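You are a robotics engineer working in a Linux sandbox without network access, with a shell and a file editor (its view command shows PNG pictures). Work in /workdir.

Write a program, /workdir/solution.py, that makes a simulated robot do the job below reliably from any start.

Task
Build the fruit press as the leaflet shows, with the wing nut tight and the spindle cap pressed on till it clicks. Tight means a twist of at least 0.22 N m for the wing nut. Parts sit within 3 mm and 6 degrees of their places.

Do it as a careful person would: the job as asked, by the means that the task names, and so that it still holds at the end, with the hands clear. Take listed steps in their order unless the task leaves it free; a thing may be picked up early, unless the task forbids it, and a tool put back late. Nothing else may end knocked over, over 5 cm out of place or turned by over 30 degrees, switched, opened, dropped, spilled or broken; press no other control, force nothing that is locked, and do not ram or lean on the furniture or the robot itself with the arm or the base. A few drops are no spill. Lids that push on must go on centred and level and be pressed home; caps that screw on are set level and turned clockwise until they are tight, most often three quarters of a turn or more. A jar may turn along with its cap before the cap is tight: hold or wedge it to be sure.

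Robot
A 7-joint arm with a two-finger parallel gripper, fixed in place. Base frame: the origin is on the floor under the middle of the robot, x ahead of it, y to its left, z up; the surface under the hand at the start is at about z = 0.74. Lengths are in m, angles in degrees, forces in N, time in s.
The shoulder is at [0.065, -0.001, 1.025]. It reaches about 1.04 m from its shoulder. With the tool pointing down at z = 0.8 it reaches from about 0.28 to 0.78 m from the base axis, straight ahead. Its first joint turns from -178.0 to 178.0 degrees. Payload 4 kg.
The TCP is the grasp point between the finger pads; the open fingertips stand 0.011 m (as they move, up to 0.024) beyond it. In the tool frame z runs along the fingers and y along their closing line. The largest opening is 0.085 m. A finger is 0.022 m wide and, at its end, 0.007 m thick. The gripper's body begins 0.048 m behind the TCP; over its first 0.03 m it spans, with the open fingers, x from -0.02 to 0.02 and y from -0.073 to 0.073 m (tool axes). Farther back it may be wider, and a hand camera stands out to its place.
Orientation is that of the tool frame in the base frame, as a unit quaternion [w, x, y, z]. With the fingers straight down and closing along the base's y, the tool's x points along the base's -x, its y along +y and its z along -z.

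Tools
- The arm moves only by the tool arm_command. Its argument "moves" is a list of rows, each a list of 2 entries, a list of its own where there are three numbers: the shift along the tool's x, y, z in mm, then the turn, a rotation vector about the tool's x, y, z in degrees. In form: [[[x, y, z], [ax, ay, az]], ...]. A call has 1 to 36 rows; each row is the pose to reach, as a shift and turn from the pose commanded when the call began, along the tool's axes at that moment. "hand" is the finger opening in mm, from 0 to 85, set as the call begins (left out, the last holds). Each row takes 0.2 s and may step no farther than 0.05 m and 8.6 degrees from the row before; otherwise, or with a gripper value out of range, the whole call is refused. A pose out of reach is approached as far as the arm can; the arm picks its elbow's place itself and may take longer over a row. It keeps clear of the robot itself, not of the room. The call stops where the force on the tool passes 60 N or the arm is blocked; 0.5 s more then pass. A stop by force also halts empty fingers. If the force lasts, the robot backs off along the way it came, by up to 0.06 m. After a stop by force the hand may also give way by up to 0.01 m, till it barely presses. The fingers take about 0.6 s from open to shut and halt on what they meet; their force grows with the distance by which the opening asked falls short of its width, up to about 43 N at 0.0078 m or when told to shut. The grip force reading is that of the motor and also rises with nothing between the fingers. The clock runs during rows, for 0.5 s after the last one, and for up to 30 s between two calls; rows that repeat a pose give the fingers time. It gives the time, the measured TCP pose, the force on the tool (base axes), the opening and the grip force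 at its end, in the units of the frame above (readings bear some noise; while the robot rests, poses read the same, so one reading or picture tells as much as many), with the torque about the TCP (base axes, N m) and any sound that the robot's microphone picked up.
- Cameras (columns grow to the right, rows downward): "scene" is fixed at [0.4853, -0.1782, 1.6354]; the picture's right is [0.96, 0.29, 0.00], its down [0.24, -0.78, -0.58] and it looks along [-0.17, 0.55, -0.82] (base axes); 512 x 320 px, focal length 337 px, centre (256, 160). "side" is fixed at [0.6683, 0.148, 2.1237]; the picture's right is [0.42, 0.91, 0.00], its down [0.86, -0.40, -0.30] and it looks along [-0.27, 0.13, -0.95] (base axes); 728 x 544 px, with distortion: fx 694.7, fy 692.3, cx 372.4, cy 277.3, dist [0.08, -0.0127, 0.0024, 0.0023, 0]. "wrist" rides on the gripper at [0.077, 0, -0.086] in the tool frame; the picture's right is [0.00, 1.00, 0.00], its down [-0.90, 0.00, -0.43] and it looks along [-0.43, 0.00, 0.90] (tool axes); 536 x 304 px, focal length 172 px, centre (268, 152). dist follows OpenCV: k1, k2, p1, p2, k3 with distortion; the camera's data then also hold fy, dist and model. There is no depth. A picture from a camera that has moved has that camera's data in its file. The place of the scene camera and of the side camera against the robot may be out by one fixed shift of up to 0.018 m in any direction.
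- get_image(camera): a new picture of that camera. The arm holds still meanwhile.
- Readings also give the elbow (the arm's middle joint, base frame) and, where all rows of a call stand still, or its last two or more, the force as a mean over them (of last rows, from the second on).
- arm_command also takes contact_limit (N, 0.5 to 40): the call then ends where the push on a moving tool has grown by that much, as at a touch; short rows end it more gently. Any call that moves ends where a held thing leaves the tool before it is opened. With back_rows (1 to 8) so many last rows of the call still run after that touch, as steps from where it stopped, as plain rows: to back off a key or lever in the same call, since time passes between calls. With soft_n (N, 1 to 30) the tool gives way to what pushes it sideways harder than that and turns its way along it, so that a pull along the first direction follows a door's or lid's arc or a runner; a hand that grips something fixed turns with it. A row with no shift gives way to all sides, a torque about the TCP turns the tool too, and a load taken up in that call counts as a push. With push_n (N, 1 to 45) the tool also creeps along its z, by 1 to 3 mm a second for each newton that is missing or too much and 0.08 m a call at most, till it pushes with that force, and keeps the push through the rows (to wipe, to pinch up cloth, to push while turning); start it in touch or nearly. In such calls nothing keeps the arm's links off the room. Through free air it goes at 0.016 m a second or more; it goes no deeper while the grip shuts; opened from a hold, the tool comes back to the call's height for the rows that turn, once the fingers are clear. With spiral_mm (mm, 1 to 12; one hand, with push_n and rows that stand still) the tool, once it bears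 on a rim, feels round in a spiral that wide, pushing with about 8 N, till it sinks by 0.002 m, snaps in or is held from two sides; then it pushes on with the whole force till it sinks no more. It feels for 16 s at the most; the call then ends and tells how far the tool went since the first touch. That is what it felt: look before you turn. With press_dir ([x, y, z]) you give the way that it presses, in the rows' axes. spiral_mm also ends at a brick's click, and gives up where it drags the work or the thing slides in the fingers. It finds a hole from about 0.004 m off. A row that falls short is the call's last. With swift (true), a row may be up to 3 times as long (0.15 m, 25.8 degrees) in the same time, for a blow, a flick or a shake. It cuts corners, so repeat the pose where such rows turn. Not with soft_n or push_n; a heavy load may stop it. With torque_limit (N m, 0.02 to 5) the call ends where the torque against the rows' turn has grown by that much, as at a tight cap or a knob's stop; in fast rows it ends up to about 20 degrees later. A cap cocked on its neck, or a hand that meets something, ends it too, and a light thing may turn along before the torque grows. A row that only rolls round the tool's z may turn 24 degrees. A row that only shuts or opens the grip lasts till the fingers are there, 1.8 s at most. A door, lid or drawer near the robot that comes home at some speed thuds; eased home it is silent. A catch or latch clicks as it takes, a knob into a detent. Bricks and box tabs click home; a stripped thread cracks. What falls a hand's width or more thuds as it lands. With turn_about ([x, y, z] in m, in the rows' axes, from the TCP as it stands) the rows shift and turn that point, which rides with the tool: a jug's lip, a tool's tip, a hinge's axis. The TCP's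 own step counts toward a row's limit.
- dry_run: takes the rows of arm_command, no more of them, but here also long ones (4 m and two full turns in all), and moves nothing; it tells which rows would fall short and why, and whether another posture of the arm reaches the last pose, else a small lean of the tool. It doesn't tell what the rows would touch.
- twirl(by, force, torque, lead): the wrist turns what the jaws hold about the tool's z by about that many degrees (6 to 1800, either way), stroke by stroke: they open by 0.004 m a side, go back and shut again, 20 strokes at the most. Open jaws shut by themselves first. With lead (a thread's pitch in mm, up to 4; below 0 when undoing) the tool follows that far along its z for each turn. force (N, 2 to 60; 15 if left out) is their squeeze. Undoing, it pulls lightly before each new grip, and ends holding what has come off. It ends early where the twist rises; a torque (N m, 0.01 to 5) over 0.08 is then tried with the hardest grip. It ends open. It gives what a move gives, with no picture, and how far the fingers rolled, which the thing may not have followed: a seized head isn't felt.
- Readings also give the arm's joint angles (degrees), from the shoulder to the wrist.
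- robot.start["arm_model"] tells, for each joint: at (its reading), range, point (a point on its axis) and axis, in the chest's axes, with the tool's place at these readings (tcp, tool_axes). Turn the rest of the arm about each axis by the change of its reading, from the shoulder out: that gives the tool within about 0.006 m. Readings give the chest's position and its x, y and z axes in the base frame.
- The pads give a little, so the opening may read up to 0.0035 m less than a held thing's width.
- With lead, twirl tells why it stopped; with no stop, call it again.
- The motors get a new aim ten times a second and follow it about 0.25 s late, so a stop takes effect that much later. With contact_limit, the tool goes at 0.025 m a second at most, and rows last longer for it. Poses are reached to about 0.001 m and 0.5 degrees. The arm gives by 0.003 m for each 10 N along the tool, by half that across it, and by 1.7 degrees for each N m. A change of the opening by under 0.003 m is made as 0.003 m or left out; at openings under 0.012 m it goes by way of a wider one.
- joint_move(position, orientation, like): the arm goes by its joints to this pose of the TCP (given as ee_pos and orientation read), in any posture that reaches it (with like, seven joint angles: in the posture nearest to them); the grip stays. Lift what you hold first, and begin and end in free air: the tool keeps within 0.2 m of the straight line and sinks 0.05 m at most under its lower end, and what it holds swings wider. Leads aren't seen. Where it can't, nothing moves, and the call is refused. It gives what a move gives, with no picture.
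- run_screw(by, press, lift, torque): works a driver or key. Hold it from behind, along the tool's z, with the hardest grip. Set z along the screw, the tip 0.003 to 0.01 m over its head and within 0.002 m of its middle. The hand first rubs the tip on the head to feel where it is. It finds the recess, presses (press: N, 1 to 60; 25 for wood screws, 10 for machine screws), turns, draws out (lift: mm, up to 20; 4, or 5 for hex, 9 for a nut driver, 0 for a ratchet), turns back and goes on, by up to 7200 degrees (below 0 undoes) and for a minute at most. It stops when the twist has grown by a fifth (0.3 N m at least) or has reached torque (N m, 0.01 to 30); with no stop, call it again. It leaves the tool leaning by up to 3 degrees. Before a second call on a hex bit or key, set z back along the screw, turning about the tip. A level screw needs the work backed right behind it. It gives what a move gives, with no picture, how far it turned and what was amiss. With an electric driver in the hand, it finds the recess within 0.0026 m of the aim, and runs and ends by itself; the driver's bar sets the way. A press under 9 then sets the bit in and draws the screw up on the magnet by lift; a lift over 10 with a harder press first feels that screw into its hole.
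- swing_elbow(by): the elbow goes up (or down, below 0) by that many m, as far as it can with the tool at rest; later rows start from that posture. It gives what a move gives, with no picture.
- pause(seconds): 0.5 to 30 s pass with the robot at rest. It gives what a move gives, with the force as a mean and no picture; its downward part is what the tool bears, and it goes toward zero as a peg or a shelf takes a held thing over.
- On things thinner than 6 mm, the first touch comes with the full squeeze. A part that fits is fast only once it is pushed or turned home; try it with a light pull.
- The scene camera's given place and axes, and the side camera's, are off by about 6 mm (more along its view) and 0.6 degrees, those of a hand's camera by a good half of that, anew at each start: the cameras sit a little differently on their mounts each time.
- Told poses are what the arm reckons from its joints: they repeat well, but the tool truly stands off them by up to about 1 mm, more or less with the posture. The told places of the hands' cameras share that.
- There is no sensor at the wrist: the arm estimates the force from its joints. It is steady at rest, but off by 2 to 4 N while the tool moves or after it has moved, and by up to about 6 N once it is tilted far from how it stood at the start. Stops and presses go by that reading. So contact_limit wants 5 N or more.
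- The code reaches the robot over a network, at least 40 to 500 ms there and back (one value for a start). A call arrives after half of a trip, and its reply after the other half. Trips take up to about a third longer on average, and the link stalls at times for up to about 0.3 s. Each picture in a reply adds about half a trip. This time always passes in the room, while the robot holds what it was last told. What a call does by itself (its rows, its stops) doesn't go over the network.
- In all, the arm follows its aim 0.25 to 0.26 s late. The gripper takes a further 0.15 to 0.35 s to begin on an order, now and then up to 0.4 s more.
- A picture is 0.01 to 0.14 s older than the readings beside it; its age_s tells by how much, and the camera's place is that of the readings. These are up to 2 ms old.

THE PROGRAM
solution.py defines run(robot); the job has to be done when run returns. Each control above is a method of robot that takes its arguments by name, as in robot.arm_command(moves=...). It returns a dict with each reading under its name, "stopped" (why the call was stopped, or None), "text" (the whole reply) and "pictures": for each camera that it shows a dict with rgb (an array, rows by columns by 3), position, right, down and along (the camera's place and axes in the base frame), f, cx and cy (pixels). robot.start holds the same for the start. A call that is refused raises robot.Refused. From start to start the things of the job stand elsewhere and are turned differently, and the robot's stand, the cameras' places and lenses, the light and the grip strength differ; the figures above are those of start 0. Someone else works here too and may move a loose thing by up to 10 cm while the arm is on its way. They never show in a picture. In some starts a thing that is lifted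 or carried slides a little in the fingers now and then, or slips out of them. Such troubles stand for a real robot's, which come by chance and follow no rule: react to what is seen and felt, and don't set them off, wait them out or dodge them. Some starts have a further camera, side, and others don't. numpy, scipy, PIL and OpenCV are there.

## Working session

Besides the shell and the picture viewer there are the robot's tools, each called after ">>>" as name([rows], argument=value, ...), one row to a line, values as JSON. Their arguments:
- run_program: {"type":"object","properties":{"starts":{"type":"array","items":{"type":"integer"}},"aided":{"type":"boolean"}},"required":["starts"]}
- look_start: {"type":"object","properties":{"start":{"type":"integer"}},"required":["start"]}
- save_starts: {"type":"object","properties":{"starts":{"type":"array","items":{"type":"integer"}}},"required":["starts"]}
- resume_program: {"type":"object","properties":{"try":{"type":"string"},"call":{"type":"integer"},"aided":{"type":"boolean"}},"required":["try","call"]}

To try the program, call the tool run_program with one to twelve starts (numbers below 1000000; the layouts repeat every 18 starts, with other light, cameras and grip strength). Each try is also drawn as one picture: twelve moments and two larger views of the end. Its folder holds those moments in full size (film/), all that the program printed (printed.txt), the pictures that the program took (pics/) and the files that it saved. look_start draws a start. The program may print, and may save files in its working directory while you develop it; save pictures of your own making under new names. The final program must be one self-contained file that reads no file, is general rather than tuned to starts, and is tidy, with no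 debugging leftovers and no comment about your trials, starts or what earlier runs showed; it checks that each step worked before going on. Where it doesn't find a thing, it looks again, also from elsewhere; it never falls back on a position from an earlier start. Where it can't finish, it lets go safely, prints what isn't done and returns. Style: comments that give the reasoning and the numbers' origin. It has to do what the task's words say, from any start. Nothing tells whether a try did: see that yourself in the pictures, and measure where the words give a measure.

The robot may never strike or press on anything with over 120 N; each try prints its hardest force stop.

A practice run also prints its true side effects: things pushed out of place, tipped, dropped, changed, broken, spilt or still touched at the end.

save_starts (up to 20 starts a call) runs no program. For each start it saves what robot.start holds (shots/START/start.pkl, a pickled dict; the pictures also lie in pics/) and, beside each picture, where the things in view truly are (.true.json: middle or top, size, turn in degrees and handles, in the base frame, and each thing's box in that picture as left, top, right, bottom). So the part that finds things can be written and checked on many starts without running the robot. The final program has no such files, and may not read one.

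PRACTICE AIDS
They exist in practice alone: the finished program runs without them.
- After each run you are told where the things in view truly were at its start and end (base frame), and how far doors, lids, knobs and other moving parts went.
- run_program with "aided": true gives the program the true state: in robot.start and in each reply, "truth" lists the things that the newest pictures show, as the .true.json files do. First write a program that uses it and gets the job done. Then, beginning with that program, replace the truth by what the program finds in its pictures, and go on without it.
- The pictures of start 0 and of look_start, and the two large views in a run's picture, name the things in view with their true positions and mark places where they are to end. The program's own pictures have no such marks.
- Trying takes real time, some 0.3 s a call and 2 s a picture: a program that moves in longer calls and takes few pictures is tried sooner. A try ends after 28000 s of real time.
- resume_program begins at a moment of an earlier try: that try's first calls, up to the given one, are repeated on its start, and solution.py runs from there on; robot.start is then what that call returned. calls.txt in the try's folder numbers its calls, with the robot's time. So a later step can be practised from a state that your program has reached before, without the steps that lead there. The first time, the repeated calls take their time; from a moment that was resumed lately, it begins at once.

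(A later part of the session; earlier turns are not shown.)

```bash
cd /workdir; cat src/p1* src/p2*
```

```text
"""Builds the fruit press as its leaflet shows.

Order of the leaflet: drain disc, six staves on the side away from the spout, the other six,
hoop, pressing plate, block (across the spout's direction), thrust collar, wing nut, cap.

Everything is found with the wrist camera.  A sweep over the bench finds the parts by colour and
shape; just before each grip and each insertion a close picture is matched to the parts' edges.
Grips and paths are chosen against a model of the hand, the arm's reach and all things seen.

Lengths are in m and angles in degrees.  Poses are 4 x 4 matrices in the base frame.
"""
import copy
import functools
from typing import NamedTuple

import cv2
import numpy as np
from numpy.linalg import inv, norm
from scipy.ndimage import distance_transform_edt
from scipy.optimize import linear_sum_assignment
from scipy.spatial import KDTree
from scipy.spatial.transform import Rotation

X, Y, Z = np.eye(3)


# ---------------------------------------------------------------------------------------- poses

def shift(x=0.0, y=0.0, z=0.0):
    T = np.eye(4)
    T[:3, 3] = x, y, z
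    return T


def spin(axis, angle=1.0):
    T = np.eye(4)
    T[:3, :3] = cv2.Rodrigues(np.radians(angle) * np.asarray(axis, float))[0]
    return T


def about(point, T):
    """The motion T, made about a point instead of the origin."""
    return shift(*point) @ T @ shift(*-np.asarray(point))


def nudge(x):
    """A small motion from three shifts and a rotation vector."""
    return shift(*x[:3]) @ spin(x[3:6])


def nudges(x):
    """The same for many rows of six at once."""
    T = np.tile(np.eye(4), (len(x), 1, 1))
    T[:, :3, :3], T[:, :3, 3] = Rotation.from_rotvec(x[:, 3:], degrees=True).as_matrix(), x[:, :3]
    return T


def raised(T, rise):
    return shift(z=rise) @ T


def carry(T, points):
    return np.asarray(points) @ T[:3, :3].T + T[:3, 3]


def turn_between(A, B):
    """Rotation vector from pose A to pose B, in A's axes."""
    return Rotation.from_matrix(A[:3, :3].T @ B[:3, :3]).as_rotvec(degrees=True)


def apart(A, B):
    return norm(A[:3, 3] - B[:3, 3])


def wrap(angle, period=360):
    return (angle + period / 2) % period - period / 2


def bearing(v):
    return np.degrees(np.arctan2(v[1], v[0]))


def toward(angle):
    return np.array([np.cos(np.radians(angle)), np.sin(np.radians(angle)), 0.0])


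def tilt_of(T):
    return np.degrees(np.arccos(np.clip(T[2, 2], -1, 1)))


def tipping(a, b):
    """The shortest rotation vector that takes the unit vector a to b."""
    axis = np.cross(a, b)
    return axis / max(norm(axis), 1e-12) * np.degrees(np.arctan2(norm(axis), a @ b))


def first(items):
    return items[0]


def steps(low, high, step):
    """Middles of equal pieces, none longer than step, from low to high."""
    n = max(1, int(np.ceil((high - low) / step)))
    return low + (np.arange(n) + 0.5) * (high - low) / n


def ticks(low, high, step):
    """Evenly spaced values from low to high, both included, no more than step apart."""
    return np.linspace(low, high, max(1, int(np.ceil(abs(high - low) / step - 1e-9))) + 1)


def grid(*axes):
    return np.stack(np.meshgrid(*axes, indexing="ij"), -1).reshape(-1, len(axes))


def circle(radius, z, step):
    a = steps(0, 2 * np.pi, min(0.5, step / max(radius, 1e-6)))
    return np.c_[radius * np.cos(a), radius * np.sin(a), np.full(len(a), z)]


# --------------------------------------------------------------------------------------- solids
# Things are lists of boxes and tubes.  The same solids give the edges to match in a picture,
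# tell what hides what, and keep the hand off things.

class Solid:
    SKIN = 0.0003    # a solid must not hide its own edges, so rays meet it this much inside
    hollow = False   # a pocket or bore: only its mouth is seen, and it is in nothing's way

    def moved(self, T):
        other = copy.copy(self)
        other.set(T @ self.at)
        return other

    def set(self, at):
        self.at, self.back = at, inv(at)
        extent = abs(at[:3, :3]) @ self.corner
        self.low, self.high = at[:3, 3] - extent, at[:3, 3] + extent

    def distance(self, points):
        q = self.outside(carry(self.back, points))
        return norm(np.maximum(q, 0), axis=-1) + np.minimum(q.max(-1), 0)

    def meets(self, eye, rays):
        """The multiple of each ray from the eye at which it enters the solid; inf if it misses."""
        rays = rays @ self.at[:3, :3]
        return self.entry(carry(self.back, eye), np.where(abs(rays) < 1e-9, 1e-9, rays))

    def edges(self, eye, step):
        points, along = self.local_edges(carry(self.back, eye), step)
        return carry(self.at, points), along @ self.at[:3, :3].T

    def surface(self, step):
        return carry(self.at, self.local_surface(step))


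class Box(Solid):
    def __init__(self, size, at, colour=None, hollow=False):
        self.half = self.corner = np.array(size) / 2
        self.colour, self.hollow, self.bound = colour, hollow, norm(self.half)
        self.set(at)

    def outside(self, p):
        return abs(p) - self.half

    def entry(self, eye, rays):
        half = self.half - self.SKIN
        a, b = (-half - eye) / rays, (half - eye) / rays
        enter = np.maximum(np.minimum(a, b).max(1), 0)
        return np.where(enter < np.maximum(a, b).min(1), enter, np.inf)

    def local_edges(self, eye, step):
        points, along = [], []
        for k, half in enumerate(self.half):
            axes = [[-h, h] for h in self.half]
            axes[k] = steps(-half + 0.0015, half - 0.0015, step)   # corners are blurred
            points.append(grid(*axes))
            along.append(np.tile(np.eye(3)[k], (len(points[-1]), 1)))
        points, along = np.vstack(points), np.vstack(along)
        keep = (points[:, 2] == self.half[2]) | (not self.hollow)
        return points[keep], along[keep]

    def local_surface(self, step):
        p = grid(*[ticks(-h, h, step) for h in self.half])
        return p[(abs(p) > self.half - 1e-9).any(1)]


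class Tube(Solid):
    """A cylinder along z, with or without a bore."""

    def __init__(self, radius, low, high, colour=None, bore=0.0, hollow=False, at=shift()):
        self.radius, self.bore, self.half = radius, bore, (high - low) / 2
        self.colour, self.hollow, self.bound = colour, hollow, np.hypot(radius, self.half)
        self.corner = np.array([radius, radius, self.half])
        self.set(at @ shift(z=(low + high) / 2))

    def outside(self, p):
        r = np.hypot(p[..., 0], p[..., 1])
        side = np.maximum(r - self.radius, self.bore - r) if self.bore else r - self.radius
        return np.stack([side, abs(p[..., 2]) - self.half], -1)

    def entry(self, eye, rays):
        def within(radius):
            a = (rays[:, :2] ** 2).sum(1)
            middle = -(rays[:, :2] @ eye[:2]) / a
            half = np.sqrt(np.maximum(middle ** 2 - (eye[:2] @ eye[:2] - radius ** 2) / a, 0))
            return middle - half, middle + half

        ends = (np.array([[-1], [1]]) * (self.half - self.SKIN) - eye[2]) / rays[:, 2]
        enter, leave = within(self.radius - self.SKIN)
        enter = np.maximum(np.maximum(enter, ends.min(0)), 0)
        open_from, open_to = within(self.bore + self.SKIN if self.bore else 0)
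        enter = np.where((enter > open_from) & (enter < open_to), open_to, enter)
        return np.where(enter < np.minimum(leave, ends.max(0)), enter, np.inf)

    def local_edges(self, eye, step):
        rims = [(self.radius, self.half)]
        if not self.hollow:
            rims += [(self.radius, -self.half)] + [(self.bore, s * self.half) for s in (1, -1) if self.bore]
        points = np.vstack([circle(r, z, step) for r, z in rims])
        along = np.cross(Z, points)
        along /= norm(along, axis=1)[:, None]
        if not self.hollow and norm(eye[:2]) > self.radius and self.half > 0.003:
            # the two lines where the side turns away from the eye
            opening = np.degrees(np.arccos(self.radius / norm(eye[:2])))
            heights = steps(-self.half + 0.0015, self.half - 0.0015, step)[:, None] * Z
            for side in (1, -1):
                points = np.vstack([points, self.radius * toward(bearing(eye) + side * opening) + heights])
                along = np.vstack([along, np.tile(Z, (len(heights), 1))])
        return points, along

    def local_surface(self, step):
        rings = [(r, z) for r in ticks(self.bore, self.radius, step) for z in (-self.half, self.half)]
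        rings += [(self.radius, z) for z in ticks(-self.half, self.half, step)[1:-1]]
        return np.vstack([circle(r, z, step) for r, z in rings])


def placed(shape, T):
    return [solid.moved(T) for solid in shape]


def hidden(points, eye, solids):
    out = np.zeros(len(points), bool)
    for solid in solids:
        if not solid.hollow and len(points):
            out |= solid.meets(eye, points - eye) < 1
    return out


# ------------------------------------------------------------------------------ the press's kit
# Sizes were measured in close pictures and by touch.  Each thing's origin is the middle of its
# underside, with z up when it stands as it does in the press.

BENCH = 0.74
SLOT_CIRCLE, SLOT_MOUTH, SLOT_FLOOR = 0.058, 0.056, 0.042
SPINDLE_TOP = 0.215
STAVE = np.array([0.010, 0.022, 0.095])   # x is its thickness, which is radial in the press
RACK_PITCH, RACK_FLOOR, RACK_TOP = 0.044, 0.006, 0.022

# Places of the staves in the stand's frame, whose -y is the spout.  The leaflet begins with
# the first six.
SLOTS = [spin(Z, 30 * k) @ shift(SLOT_CIRCLE, 0, SLOT_FLOOR) for k in range(12)]
POCKETS = [shift((k - 2.5) * RACK_PITCH, 0, RACK_FLOOR) for k in range(6)]


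def socket(seat, depth=SLOT_MOUTH - SLOT_FLOOR):
    """The hole for a stave, with 0.5 mm of play all round."""
    return Box((0.011, 0.023, depth), seat @ shift(z=depth / 2), hollow=True)


def mouth(radius, at):
    """Where a bore opens, toward at's z."""
    return Tube(radius, -0.005, 0, hollow=True, at=at)


SHAPES = {
    "stand": [Tube(0.092, 0.030, 0.060, "red", bore=0.0885),
              Tube(0.0885, 0.030, 0.040, "red"),
              Tube(0.070, 0.040, SLOT_MOUTH, "red", bore=0.048),
              Box((0.024, 0.028, 0.012), shift(0, -0.106, 0.044), "red"),
              Tube(0.005, 0.040, SPINDLE_TOP)] + [socket(s) for s in SLOTS],
    "leaflet": [Box((0.330, 0.416, 0.004), shift(z=0.147) @ spin(Y, -60), "pale")],
    "rack": [Box((0.264, 0.053, RACK_TOP), shift(z=RACK_TOP / 2), "pale")] + [socket(p, RACK_TOP - RACK_FLOOR) for p in POCKETS],
    "stave": [Box(STAVE - chamfer, shift(z=STAVE[2] / 2), "wood") for chamfer in ((0, 0, 0.003), (0.003, 0.003, 0))],
    "disc": [Tube(0.045, 0, 0.003, "pale"), Tube(0.012, 0.003, 0.024, "pale", bore=0.0065)],
    "hoop": [Tube(0.0688, 0, 0.016, "red", bore=0.065), Tube(0.0683, 0.013, 0.0165, "red", bore=0.0537)],
    "plate": [Tube(0.050, 0, 0.015), Tube(0.012, 0.015, 0.085, "black", bore=0.0065)],
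    "block": [Box((0.080, 0.032, 0.020), shift(z=0.010), "wood"), mouth(0.0065, shift(z=0.020)), mouth(0.0065, spin(X, 180))],
    "collar": [Tube(0.016, 0, 0.010, "brass", bore=0.0065)],
    "nut": [Tube(0.012, 0, 0.016, "black", bore=0.0063)]
    + [Box((0.021, 0.007, 0.015), spin(Z, a) @ shift(0.020, 0, 0.014) @ spin(Y, -58), "black") for a in (0, 180)],
    "cap": [Tube(0.0105, 0, 0.0155, "yellow"), Tube(0.006, 0.019, 0.020, "yellow"), mouth(0.0055, spin(X, 180))],
}


@functools.cache
def skin_of(name, step=0.002):
    """Points all over a thing."""
    return np.vstack([s.surface(step) for s in SHAPES[name] if not s.hollow])


def middle_of(name):
    return (skin_of(name).min(0) + skin_of(name).max(0)) / 2


def lying(name, turn):
    """The pose of a thing turned like that, on a surface, with its middle over the origin."""
    x, y, _ = carry(turn, middle_of(name))
    return shift(-x, -y, -carry(turn, skin_of(name))[:, 2].min()) @ turn


# The ways in which each part rests squarely on the bench.
UPRIGHT, ON_SIDE, ON_FACE, UPSIDE_DOWN = shift(), spin(X, 90), spin(Y, 90), spin(X, 180)
LIES = {name: [lying(name, turn) for turn in turns] for name, turns in {
    "stave": (ON_FACE, ON_SIDE), "disc": (UPRIGHT, UPSIDE_DOWN), "hoop": (UPRIGHT, UPSIDE_DOWN), "plate": (UPRIGHT,),
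    "block": (UPRIGHT, ON_SIDE), "collar": (UPRIGHT, ON_SIDE), "nut": (UPRIGHT, ON_SIDE, UPSIDE_DOWN),
    "cap": (UPRIGHT, ON_SIDE, UPSIDE_DOWN)}.items()}


# ------------------------------------------------------------------------------------- the hand

CAMERA = np.array([0.077, 0, -0.086])   # in the tool frame


def fingertip(gap):
    """How far the tips stand beyond the TCP.  The fingers swing on links 57 mm long, which
    gives the stated 11 mm when open and 24 mm when shut."""
    return np.sqrt(0.0571 ** 2 - (gap / 2 - 0.0055) ** 2) - 0.0328


def hand_shape(gap):
    """The gripper, its camera and the wrist in the tool frame, as seen in the fixed cameras."""
    def box(x, y, z):
        return Box([b - a for a, b in (x, y, z)], shift(*[(a + b) / 2 for a, b in (x, y, z)]))

    def link(a, b, width):
        run = np.subtract(b, a)
        at = shift(0, *np.add(a, b) / 2) @ spin(X, np.degrees(np.arctan2(run[1], run[0])))
        return Box((width, norm(run) + 0.008, 0.012), at)

    y, tip = gap / 2, fingertip(gap)
    swing = np.radians(40.4) - np.arcsin((y - 0.0055) / 0.0571)
    knee = 0.0306 + 0.0317 * np.cos(swing - 0.12), -0.0838 + 0.0317 * np.sin(swing - 0.12)
    finger = [box((-0.011, 0.011), (y, y + 0.007), (tip - 0.0375, tip)),
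              box((-0.0065, 0.0065), (y + 0.007, y + 0.013), (tip - 0.0375, tip - 0.006)),
              link((y + 0.0072, tip - 0.0445), (y + 0.0251, tip - 0.051), 0.027),
              link((0.0127, -0.0773), (y + 0.0072, tip - 0.0445), 0.039),
              link((y + 0.0251, tip - 0.051), knee, 0.027),
              link((0.0306, -0.0838), knee, 0.027)]
    body = [box((-0.02, 0.02), (-0.02, 0.02), (-0.078, -0.048)),
            box((-0.03, 0.03), (-0.0375, 0.0375), (-0.096, -0.078)),
            Tube(0.0375, -0.140, -0.096), Tube(0.047, -0.355, -0.140),
            box((-0.054, -0.033), (-0.017, 0.017), (-0.125, -0.085)),
            box((0.0375, 0.079), (-0.045, 0.045), (-0.178, -0.128)),
            box((0.0675, 0.0975), (-0.022, 0.022), (-0.128, -0.083))]
    return finger + placed(finger, spin(Z, 180)) + body


def hand_in_view(gap):
    """What of the hand its own camera sees: the fingers and the palm."""
    return hand_shape(gap)[:14]
```

```bash
cd /workdir; cat src/p3*
```

```text
# --------------------------------------------------------------------------------------- vision

def ramp(v, zero, one):
    return np.clip((v - zero) / (one - zero), 0, 1)


def colour_maps(rgb):
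    """How much each pixel looks like each material, from 0 to 1.

    Light and colour cast vary, so colours are log ratios against the bench's wood.  The limits
    lie midway between what the materials and the bench show.
    """
    log = np.log(cv2.GaussianBlur(rgb.astype(np.float32), (0, 0), 0.6) + 8)
    tones = np.stack([log[..., 0] - log[..., 1], log[..., 1] - log[..., 2], log[..., 1]], -1)
    orange = (abs(tones - (0.29, 0.6, 5.0)) < (0.17, 0.3, 0.8)).all(-1)
    bench = np.median(tones[orange], 0) if orange.sum() > 3000 else (0.29, 0.45, 5.0)
    red, yellow, light = np.moveaxis(tones - bench, -1, 0)
    maps = {
        "red": ramp(red - yellow, 0.5, 0.75) * ramp(red, -0.05, 0.1) * ramp(light, -2.6, -2.2),
        "black": np.maximum(ramp(light, -0.5, -0.9) * ramp(red + yellow, 0.15, -0.15), ramp(light, -1.4, -1.8) * ramp(red, 0.5, 0.35)),
        "wood": ramp(red, 0.08, 0.2) * ramp(red, 0.8, 0.6) * ramp(yellow, -0.28, -0.15) * ramp(light, -0.05, -0.35),
        "pale": ramp(red + yellow, -0.22, -0.38) * ramp(red, -0.08, -0.16) * ramp(light, -0.8, -0.5),
        "yellow": ramp(yellow - 2 * red, 0.25, 0.5) * ramp(yellow, -0.05, 0.15),
        "bench": ramp(np.hypot(red, 0.7 * yellow), 0.24, 0.14) * ramp(light, -1.0, -0.6),
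    }
    # Oak that faces the light is only 0.055 ruddier than the bench round it.  Shadows and grain
    # change this mix of the three tones least, by about 0.01.
    timber = ramp(red, -0.16, -0.1) * ramp(yellow - 0.2 * red, -0.28, -0.18) * ramp(red - yellow, 0.6, 0.45) * ramp(light, -2.6, -2.2)
    ruddy, usual = cv2.GaussianBlur(red - 0.32 * yellow + 0.15 * light, (0, 0), 0.7), 0
    for limit in (0.08, 0.03, 0.03):
        weight = timber * (ruddy - usual < limit)
        usual = cv2.blur(ruddy * weight, (41, 41)) / (cv2.blur(weight, (41, 41)) + 0.05)
    maps["wood"] = np.maximum(maps["wood"], timber * ramp(ruddy - usual, 0.015, 0.04))
    maps["brass"] = np.maximum(maps["yellow"], ramp(red, -0.12, -0.2) * ramp(light, 0.15, 0.35))   # it may gleam
    return {name: m.astype(np.float32) for name, m in maps.items()}


def sample(image, uv, method=cv2.INTER_LINEAR):
    """The image's values at any array of pixel positions; 0 outside it."""
    flat = uv.reshape(-1, 2).astype(np.float32)
    rows = np.pad(flat, ((0, -len(flat) % 1024), (0, 0))).reshape(-1, 1024, 2)
    values = cv2.remap(image, rows, None, method)
    return values.reshape(-1, *image.shape[2:])[:len(flat)].reshape(uv.shape[:-1] + image.shape[2:])


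class View:
    """One picture of the wrist camera, with where the camera and the hand were."""

    def __init__(self, picture, tool, gap, mount):
        self.rgb, self.tool, self.gap = np.asarray(picture["rgb"]), tool, gap
        self.told = shift(*picture["position"])
        axes = np.array([picture[k] for k in ("right", "down", "along")], float).T
        self.told[:3, :3] = Rotation.from_matrix(axes).as_matrix()
        self.focal = np.array([picture["f"], picture.get("fy", picture["f"])])
        self.centre = np.array([picture["cx"], picture["cy"]]) - 0.5   # told from the pixel's corner
        self.linear = ((self.rgb / 255.0) ** 2.2).astype(np.float32)   # edges blur evenly in linear light
        self.colours, self.kept = colour_maps(self.rgb), {}
        self.hand = placed(hand_in_view(gap), tool)
        self.remount(mount)
        self.clear = cv2.erode(self.free_of(self.hand), np.ones((9, 9)), borderValue=0)

    def remount(self, mount):
        """mount: how the camera really sits against where it is told to be."""
        self.pose = self.told @ nudge(mount)
        self.eye = self.pose[:3, 3]

    def project(self, points):
        q = (points - self.eye) @ self.pose[:3, :3]
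        return self.focal * q[..., :2] / np.maximum(q[..., 2:], 1e-3) + self.centre

    def rays(self, uv):
        return np.c_[(uv - self.centre) / self.focal, np.ones(len(uv))] @ self.pose[:3, :3].T

    def free_of(self, solids):
        """1 for the pixels outside the solids' outlines, 0 for those inside."""
        free = np.ones(self.rgb.shape[:2], np.float32)
        for solid in solids:
            corners = solid.surface(0.05)
            corners = corners[(corners - self.eye) @ self.pose[:3, 2] > 0.01]
            if len(corners):
                cv2.fillConvexPoly(free, cv2.convexHull(self.project(corners).round().astype(np.int32)), 0)
        return free

    def depth_of(self, solids):
        """Per pixel, how far along the camera's axis the first of the solids is; 10 m for none."""
        depth, size = np.full(self.rgb.shape[:2], 10, np.float32), self.rgb.shape[1::-1]
        for solid in solids:
            uv = self.project(grid(*zip(solid.low, solid.high)))
            (left, top), (right, bottom) = (np.clip(a, 0, size).astype(int) for a in (uv.min(0), uv.max(0) + 1))
            patch = depth[top:bottom, left:right].T
            rays = self.rays(grid(np.arange(left, right), np.arange(top, bottom)))
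            np.minimum(patch, solid.meets(self.eye, rays).reshape(patch.shape), out=patch)
        return depth

    def probe_map(self, colour, known=()):
        """Per pixel: likeness to the colour, likeness to the bench, and being neither the hand
        nor one of the known solids."""
        free = self.clear * self.free_of(known)
        return np.dstack([self.colours[colour] * free, self.colours["bench"] * free, free])

    def slopes(self):
        """Per pixel, the products xx, xy and yy of the colours' relative slopes."""
        if "slopes" not in self.kept:
            log = np.log(cv2.GaussianBlur(self.linear, (0, 0), 0.8) + 0.01)
            dy, dx = np.gradient(log, axis=(0, 1))
            self.kept["slopes"] = np.dstack([(a * b).mean(2) for a, b in ((dx, dx), (dx, dy), (dy, dy))])
        return self.kept["slopes"]

    def edges(self, solids, around):
        """Points on the solids' edges that this picture shows, and the edges' directions."""
        step = max(0.002, 2.5 * norm(solids[0].at[:3, 3] - self.eye) / self.focal[0])   # some 2.5 px
        points, along = (np.vstack(a) for a in zip(*[s.edges(self.eye, step) for s in solids]))
        uv = self.project(points)
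        keep = ((uv > 6) & (uv < np.array(self.rgb.shape[1::-1]) - 7)).all(1)
        keep &= norm(self.project(points + 0.001 * along) - uv, axis=1) > 0.1   # not seen end-on
        keep[keep] = ~hidden(points[keep], self.eye, solids + around + self.hand)
        return points[keep], along[keep]

    def across(self, points, along):
        uv = self.project(points)
        run = self.project(points + 1e-4 * along) - uv
        return uv, run[:, ::-1] * (-1, 1) / norm(run, axis=1)[:, None]

    def contrast(self, uv, normal, offsets):
        """Relative change of colour over 1.5 px along the normals, at offsets 0.5 px apart."""
        line = np.arange(offsets[0] - 0.75, offsets[-1] + 1, 0.5)[:, None] * normal[:, None] + uv[:, None]
        side = normal[:, None, ::-1] * (-0.6, 0.6)
        profile = sum(sample(self.linear, line + s * side, cv2.INTER_CUBIC) for s in (-1, 1)) / 2
        return norm(profile[:, 3:] - profile[:, :-3], axis=2), norm(profile, axis=2)

    def snap(self, points, along, span):
        """For each edge point, the clearest edge of the picture within span px across it."""
        uv, normal = self.across(points, along)
        offsets = np.arange(-span - 0.5, span + 0.75, 0.5)
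        change, level = self.contrast(uv, normal, offsets)
        before, here, after = change[:, :-2], change[:, 1:-1], change[:, 2:]
        strength = here / (np.maximum(level[:, 1:-4], level[:, 4:-1]) + 0.01) * (here >= before) * (here > after)
        best = (strength * np.exp(-0.5 * (offsets[1:-1] / span) ** 2)).argmax(1)
        a, b, c, strength = (m[np.arange(len(uv)), best] for m in (before, here, after, strength))
        offset = offsets[1:-1][best] + np.clip(0.25 * (a - c) / np.minimum(a - 2 * b + c, -1e-9), -0.5, 0.5)
        # wood grain and noise stay under a contrast of 0.1
        return uv + offset[:, None] * normal, normal, ramp(strength, 0.06, 0.25)


def solve(misses, x, spread, scale, worth):
    """A few steps of robust least squares.  misses(x) gives px errors and their weights; spread
    is how far each unknown is believed to lie from 0, and scale the error that counts as large.
    Points of one edge err alike, so all together count as no more than worth separate ones."""
    for _ in range(3):
        error, weight = misses(x)
        slope = np.stack([(misses(x + 0.01 * d)[0] - error) / 0.01 for d in np.diag(spread) if d.any()], 1)
        weight = weight / (1 + (error / scale) ** 2) * min(1, worth / len(error)) / 0.5 ** 2   # a point is good to 0.5 px
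        free = spread > 0
        normal = slope.T @ (slope * weight[:, None]) + np.eye(free.sum())
        x = x.copy()
        x[free] -= spread[free] * np.linalg.solve(normal, slope.T @ (weight * error) + x[free] / spread[free])
    error, weight = misses(x)
    return x, np.mean((weight > 0.3) & (abs(error) < 0.7))


def fit(views, shape, T, spread, around=(), pivot=None, spans=(3, 2, 1.5)):
    """Moves a thing from the pose T till its edges lie on the pictures' edges.

    spread tells how far it may be off along and about the axes of the frame pivot.
    Gives the pose and the share of its visible edges that were matched.
    """
    pivot = shift(*T[:3, 3]) if pivot is None else pivot
    local, spread, x, share = inv(pivot) @ T, np.array(spread, float), np.zeros(6), 0.0
    for span in spans:
        now = pivot @ nudge(x) @ local
        matches = []
        for view in views:
            points, along = view.edges(placed(shape, now), list(around))
            if len(points) > 5:
                matches.append((view, carry(inv(now), points), *view.snap(points, along, span)))
        if not matches:
            return T, 0.0

        def misses(x):
            pose = pivot @ nudge(x) @ local
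            error = [((v.project(carry(pose, p)) - uv) * n).sum(1) for v, p, uv, n, _ in matches]
            return np.concatenate(error), np.concatenate([m[4] for m in matches])

        x, share = solve(misses, x, spread, span / 4, 40 * len(matches))
    return pivot @ nudge(x) @ local, share


def align(views, shape, T, tries, around=()):
    """Of the poses in tries, all near T, the one that lays the most edge points on edges.
    It brings a thing close enough for fit()."""
    score = np.zeros(len(tries))
    for view in views:
        points, along = view.edges(placed(shape, T), list(around))
        if len(points) > 5:
            points, along = (a[::1 + len(a) // 150] for a in (points, along))
            normal = view.across(points, along)[1]
            tried = carry(inv(T), points) @ tries[:, :3, :3].transpose(0, 2, 1) + tries[:, None, :3, 3]
            slopes = sample(view.slopes(), view.project(tried))
            energy = (slopes * np.c_[normal[:, 0] ** 2, 2 * normal.prod(1), normal[:, 1] ** 2]).sum(-1)
            strength = np.sqrt(np.maximum(energy, 0))
            score += (strength / (strength + 0.12)).sum(1)
    return tries[score.argmax()] if score.any() else T


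def variants(T, pivot, *axes):
    """T, moved along and about the axes of the frame pivot by all mixes of the six lists of values."""
    return pivot @ nudges(grid(*map(np.atleast_1d, axes))) @ inv(pivot) @ T


def nearby(T, reach, turn=0.0, middle=None):
    """Poses round T: level shifts up to reach, with turns up to turn about the vertical through middle."""
    shifts = np.linspace(-reach, reach, 13)
    return variants(T, shift(*(T[:3, 3] if middle is None else middle)), shifts, shifts, 0, 0, 0, np.linspace(-turn, turn, 13 if turn else 1))


def refit(views, shape, T, tries, spread, around=(), pivot=None):
    """Fits a thing from T, or from one of the poses in tries if that matches clearly better."""
    stayed, moved = (fit(views, shape, P, spread, around, pivot) for P in (T, align(views, shape, T, tries, around)))
    return moved if moved[1] > stayed[1] + 0.08 else stayed


STAND_MARKS = [socket(s) for s in SLOTS] + [Tube(r, 0.04, SLOT_MOUTH, hollow=True) for r in (0.048, 0.070)]
SPINDLE_END = Tube(0.005, 0.19, SPINDLE_TOP)


def calibrate(views, T):
    """Finds how the camera sits on its mount, and the stand's pose, from views all round it."""
    stand = SHAPES["stand"]
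    # At first every view places the stand for itself, as they disagree by the mount's error.
    poses = [align([v], STAND_MARKS, T, nearby(T, 0.010, 6), placed(stand, T)) for v in views]
    poses = [fit([v], STAND_MARKS, P, (0.004,) * 3 + (0, 0, 4), placed(stand, P))[0] for v, P in zip(views, poses)]
    # The mount is stated to be off by some 3 mm and 0.35 degrees.
    spread, x = np.array([0.003] * 3 + [0.4] * 3 + [0.01, 0.01, 0.0003, 0.05, 0.05, 5]), np.zeros(12)
    for stage, (span, scale) in enumerate(((2, 5), (2, 1), (3, 1), (3, 0.7), (2, 0.5), (1.5, 0.4))):
        # The spindle's end is much nearer than the slots, which tells a shift from a turn.
        marks, matches = STAND_MARKS + [SPINDLE_END] * (stage > 1), []
        for view, pose in zip(views, poses):
            points, along = view.edges(placed(marks, pose), placed(stand, pose))
            if len(points) > 5:
                matches.append((view, carry(inv(pose), points), *view.snap(points, along, span)))

        def misses(x):
            error = []
            for view, points, uv, normal, _ in matches:
                view.remount(x[:6])
                error.append(((view.project(carry(T @ nudge(x[6:]), points)) - uv) * normal).sum(1))
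            return np.concatenate(error), np.concatenate([m[4] for m in matches])

        x, share = solve(misses, x, spread, scale, np.inf)
        poses = [T @ nudge(x[6:])] * len(views)
    return x[:6], poses[0], share


def is_round(shape, T):
    return all(isinstance(s, Tube) for s in shape if s.colour) and tilt_of(T) % 179 < 1


def spot(views, shape, places, known, turns=None):
    """The eight likeliest poses of an upright thing among places on the bench, by its colour alone."""
    solids = [s for s in shape if s.colour]
    colour, size = solids[0].colour, max(s.bound + norm(s.at[:2, 3]) for s in solids)
    step = max(0.003, size / 14)
    inside = np.vstack([s.surface(step) for s in solids])
    inside = inside[~hidden(inside, 10 * Z, solids)]
    level = np.median(inside[:, 2])
    beside = grid(*[ticks(-size - 0.02, size + 0.02, step)] * 2, [level])
    away = KDTree(np.vstack([s.surface(0.002) for s in solids])[:, :2]).query(beside[:, :2])[0]
    beside = beside[(away > 0.005) & (away < 0.007 + step)]
    inside, beside = (p[np.random.default_rng(0).permutation(len(p))[:60]] for p in (inside, beside))
    maps = [view.probe_map(colour, known) for view in views]

    def score(places, angle, n):
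        total, weights = np.zeros(len(places)), np.zeros(len(places))
        for view, probes in zip(views, maps):
            on, off = (sample(probes, view.project(carry(spin(Z, angle), p[:n]) + places[:, None])).mean(1)
                       for p in (inside, beside))
            sight = view.eye - places
            weight = ramp(on[:, 2], 0.5, 0.9) * (sight[:, 2] / norm(sight, axis=1)) ** 4   # steep views hide least
            on, off = on / (on[:, 2:] + 1e-6), off / (off[:, 2:] + 1e-6)
            total += weight * (on[:, 0] * (0.6 + 0.4 * off[:, 1]) - 0.7 * off[:, 0])
            weights += weight
        return total / (weights + 0.03)

    if turns is None and not is_round(shape, UPRIGHT):
        turns = steps(0, 180, np.degrees(0.007 / size))
        middles = [sample(cv2.blur(m[..., 0], (5, 5)), v.project(places + level * Z)) for v, m in zip(views, maps)]
        places = places[np.max(middles, 0) > 0.15]
    turns = np.array([0.0] if turns is None else turns)
    if not len(places):
        return []
    # A few probes at every place first, then all of them where those look promising.
    rough = np.max([score(places, a, 12) for a in turns[::3]], 0)
    places = places[np.argsort(-rough)[:1000]]
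    scores = np.array([score(places, a, 60) for a in turns])
    angles, scores, found = turns[scores.argmax(0)], scores.max(0), []
    while len(found) < 8 and scores.max() > 0.1:
        best = scores.argmax()
        found.append(shift(*places[best]) @ spin(Z, angles[best]))
        scores[norm(places - places[best], axis=1) < 0.01 + 0.6 * norm(inside[:, :2], axis=1).max()] = 0
    return found


def likeness(views, shape, T, around=()):
    """How well a thing's outline holds its colour in and leaves it out beside, up to 1."""
    solids = placed(shape, T)
    coloured = [s for s in solids if s.colour]
    skin, tally = np.vstack([s.surface(0.01) for s in coloured]), np.zeros((2, 3))
    before = list(around) + [s for s in solids if not s.colour and s.at[2, 3] > skin[:, 2].max()]
    for view in views:
        uv = view.project(skin)
        low, high = np.maximum(uv.min(0) - 8, 0), np.minimum(uv.max(0) + 8, view.rgb.shape[1::-1])
        if (high - low < 10).any():
            continue
        axes = [np.arange(a, b, 1 + (high - low).max() // 90) for a, b in zip(low, high)]
        uv, size = grid(*axes), [len(a) for a in axes]
        rays, depths = view.rays(uv), norm(skin - view.eye, axis=1)
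        rays /= norm(rays, axis=1)[:, None]
        mask = hidden(view.eye + rays * (depths.max() + 0.001), view.eye, coloured).reshape(size).astype(np.uint8)
        inside = cv2.erode(mask, np.ones((2, 2))).ravel() > 0
        beside = (cv2.dilate(mask, np.ones((9, 9))) > cv2.dilate(mask, np.ones((3, 3)))).ravel()
        values = sample(view.probe_map(coloured[0].colour), uv)
        values[hidden(view.eye + rays * depths.mean(), view.eye, before)] = 0
        tally += values[inside].sum(0), values[beside].sum(0)
    (on, _, seen), (off, bench, near) = tally
    return on / (seen + 10) * (0.7 + 0.3 * bench / (near + 10)) - off / (near + 10)


def settle(views, shape, T, around=(), reach=0.006):
    """Refines the rough pose of a thing on the bench.  Gives the pose and a score: the mean of
    how well its edges and its colours match."""
    size, middle = max(s.bound + norm(s.at[:2, 3]) for s in shape), (T @ shape[0].at)[:3, 3]
    turn = 0 if is_round(shape, T) else min(15, np.degrees(4 * reach / size))
    T = align(views, shape, T, nearby(T, reach, turn, middle), around)
    T, share = fit(views, shape, T, (0.004, 0.004, 0, 0, 0, 4 * bool(turn)), around, shift(*middle))
    return T, (share + likeness(views, shape, T, around)) / 2


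def find_spout(views, T, around=()):
    """The stand's slots repeat every 30 degrees; its spout tells which way round it is."""
    tray, spout = SHAPES["stand"][:3], SHAPES["stand"][3:4]
    return max((T @ spin(Z, 30 * k) for k in range(12)), key=lambda P: likeness(views, spout, P, placed(tray, P) + list(around)))


def find_leaflet(views, places, turns):
    """The leaflet is too big to be seen whole.  Gives the pose in which the most of its outline
    is white just inside and not white just outside."""
    face = SHAPES["leaflet"][0]
    rim = grid(ticks(-1, 0.2, 0.15), ticks(-1, 1, 0.15), [0])
    rim = rim[(abs(rim) > 0.99).any(1)]
    inner, outer = (carry(face.at, rim * (face.half + margin)) for margin in (-0.01, 0.01))
    scores = np.zeros((len(turns), len(places)))
    for view in views:
        probes = view.probe_map("pale")
        for row, angle in zip(scores, turns):
            on, off = (sample(probes, view.project(carry(spin(Z, angle), p) + places[:, None])) for p in (inner, outer))
            row += ((on[..., 0] - off[..., 0]) * on[..., 2] * off[..., 2]).sum(1)
    turn, place = np.unravel_index(scores.argmax(), scores.shape)
    return shift(*places[place]) @ spin(Z, turns[turn])


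class Evidence:
    """Where in space the pictures show a part's colour that no known thing accounts for.
    It finds a part however it has fallen."""

    def __init__(self, views, name, known, near, reach):
        self.views, self.name, self.shape, self.known = views, name, SHAPES[name], known
        self.rng, self.cell = np.random.default_rng(0), max(0.002, reach / 60)
        self.low, high = (near[0] - reach, near[1] - reach, BENCH - 0.006), (near[0] + reach, near[1] + reach, BENCH + 0.245)
        axes = [np.arange(a, b, self.cell) for a, b in zip(self.low, high)]
        self.cells = grid(*axes).reshape(*map(len, axes), 3)
        self.colour = self.vote(next(s.colour for s in self.shape if s.colour))
        self.taken = self.cells[..., 2] < BENCH - 0.001
        for solid in known:
            box = tuple(slice(*np.searchsorted(a, (b, c))) for a, b, c in zip(axes, solid.low, solid.high))
            self.taken[box] |= solid.distance(self.cells[box]) < -0.001
        self.room = distance_transform_edt(~self.taken) * self.cell
        # Probes in the part's frame: in its coloured solids, 6 mm outside them, and on its skin.
        space = self.rng.uniform(skin_of(name).min(0) - 0.01, skin_of(name).max(0) + 0.01, (20000, 3))
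        away = np.min([s.distance(space) for s in self.shape if s.colour], 0)
        self.inside, self.beside = space[away < -0.001][:50], space[abs(away - 0.006) < 0.002][:50]
        self.skin, self.middle = self.rng.choice(skin_of(name), 50), self.inside.mean(0)
        self.levers = np.radians(np.sqrt(self.inside.var(0) @ (1 - np.eye(3))))   # m per degree about each axis

    def vote(self, colour):
        """Per cell: 1 if all pictures show the colour there, 0 if none can tell, -1 if they show another."""
        votes, witnesses, square = 0.0, 1, np.ones((3, 3))
        for view in self.views:
            depth, alike = view.depth_of(self.known), view.depth_of([s for s in self.known if s.colour == colour])
            unexplained = cv2.erode(((alike > depth) | (alike == 10)).astype(np.float32), np.ones((5, 5)))
            coloured = ramp(view.colours[colour], 0.1, 0.6)
            vote = coloured * unexplained - 1.5 * (1 - cv2.dilate(coloured, square))
            maps = sample(np.dstack([vote, cv2.erode(depth, square) * view.clear]), view.project(self.cells), cv2.INTER_NEAREST)
            seen = (self.cells - view.eye) @ view.pose[:3, 2] < maps[..., 1]
            votes, witnesses = votes + maps[..., 0] * seen, witnesses + seen
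        return np.clip(1.25 * votes / witnesses, -1, 1)

    def at(self, values, poses, probes):
        """Per pose, the values at the probes."""
        index = np.rint((probes @ poses[:, :3, :3].transpose(0, 2, 1) + poses[:, None, :3, 3] - self.low) / self.cell)
        return values.ravel()[np.ravel_multi_index(np.moveaxis(index.astype(int), -1, 0), values.shape, mode="clip")]

    def promise(self, poses):
        """Good poses fill the coloured space, have no more of it all round, and rest on
        something without reaching into it."""
        return (self.at(self.colour, poses, self.inside).mean(1) - 0.7 * self.at(self.colour, poses, self.beside).clip(0).mean(1)
                - 2 * self.at(self.taken, poses, 0.8 * self.skin + 0.2 * self.middle).mean(1)
                - ramp(self.at(self.room, poses, self.skin).min(1), 0.005, 0.025))

    def jiggled(self, poses, step, lie=None):
        """Each of the poses, moved at random by about step.  With lie, they turn about the vertical only."""
        moves = self.rng.normal(0, step, (len(poses), 6)) / np.r_[1, 1, 1, self.levers]
        if lie is not None:
            moves[:, 3:] = np.outer(moves[:, 3:] @ lie[2, :3], lie[2, :3])
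        return poses @ shift(*self.middle) @ nudges(moves) @ shift(*-self.middle)

    def rough_poses(self, count, lie=None):
        """Random poses on the coloured cells, improved step by step.  Gives the best that differ."""
        seeds, n = self.cells[(self.colour > 0.3) & ~self.taken & (self.room < 0.06)], 40000
        if not len(seeds):
            return []
        poses = np.tile(np.eye(4), (n, 1, 1))
        poses[:, :3, :3] = (Rotation.random(n, self.rng).as_matrix() if lie is None else
                            Rotation.from_rotvec(np.outer(self.rng.uniform(-np.pi, np.pi, n), Z)).as_matrix() @ lie[:3, :3])
        poses[:, :3, 3] = self.rng.choice(seeds, n) - (poses[:, :3, :3] @ self.rng.choice(self.inside, n)[..., None])[..., 0]
        poses = poses[np.argsort(-self.promise(poses))[:400 if lie is None else 150]]
        for step in np.geomspace(9 * self.levers.max() + 0.001, 0.0005, 14):
            tried = np.array([poses] + [self.jiggled(poses, step, lie) for _ in range(19)])
            scores = self.promise(tried.reshape(-1, 4, 4)).reshape(20, -1)
            poses, scores = tried[scores.argmax(0), np.arange(len(poses))], scores.max(0)
        found, outline = [], KDTree(skin_of(self.name))
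        for T in poses[np.argsort(-scores)[:(scores > 0).sum()]]:
            if len(found) < count and all(outline.query(carry(inv(P) @ T, self.skin))[0].max() > 0.004 for P in found):
                found.append(T)
        return found

    def judge(self, T, share, seated=False):
        """The score of a fitted pose.  It takes edges and colour alike to score well."""
        score = np.sqrt(share * max(0, likeness(self.views, self.shape, T, self.known)))
        score *= ramp(self.at(self.colour, T[None], self.inside).mean(), -0.2, 0.4)
        if seated:
            return score + 0.05
        # Known things may have been shoved a few mm by the fall.
        points = carry(T, skin_of(self.name, 0.004))
        room = min([points[:, 2].min() - BENCH] + [s.distance(points).min() + 0.003 for s in self.known
                                                   if (s.low < points.max(0) + 0.01).all() and (s.high > points.min(0) - 0.01).all()])
        return score - 0.3 * ramp(-room, 0.001, 0.008) - 0.3 * ramp(room, 0.006, 0.015)

    def fit_freely(self, T):
        T, share = fit(self.views, self.shape, T, (0.003,) * 3 + (8,) * 3, self.known, shift(*carry(T, self.middle)), (3, 3, 2, 1.5))
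        return self.judge(T, share), T

    def fit_level(self, T):
        """Fits a part that lies level.  Lying squarely is likelier than any other one pose."""
        height, middle = carry(T, skin_of(self.name))[:, 2].min() - BENCH, carry(T, self.middle)
        on_bench, shifts = height < 0.007, ticks(-0.004, 0.004, 0.001)
        T = raised(T, -height * on_bench)
        tries = variants(T, shift(*middle), shifts, shifts, 0 if on_bench else 1.5 * shifts, 0, 0, ticks(-8, 8, 2))
        spread = (0.003, 0.003, 0, 0, 0, 8) if on_bench else (0.003, 0.003, 0.003, 1, 1, 8)
        T, share = fit(self.views, self.shape, align(self.views, self.shape, T, tries, self.known), spread, self.known, shift(*middle))
        return self.judge(T, share) + 0.04, T

    def poses(self, hunches=()):
        """Scores and poses, best first."""
        found = [self.fit_freely(T) for T in self.rough_poses(12) + list(hunches)]
        for _ in range(3 * bool(found)):   # an edge is easily taken for its neighbour, so the best fit is shaken
            found += [self.fit_freely(T) for T in self.jiggled(np.array([max(found, key=first)[1]] * 8), 0.002)]
        found += [self.fit_level(T) for lie in LIES[self.name] for T in self.rough_poses(4, lie)]
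        return sorted(found, key=first, reverse=True)
```

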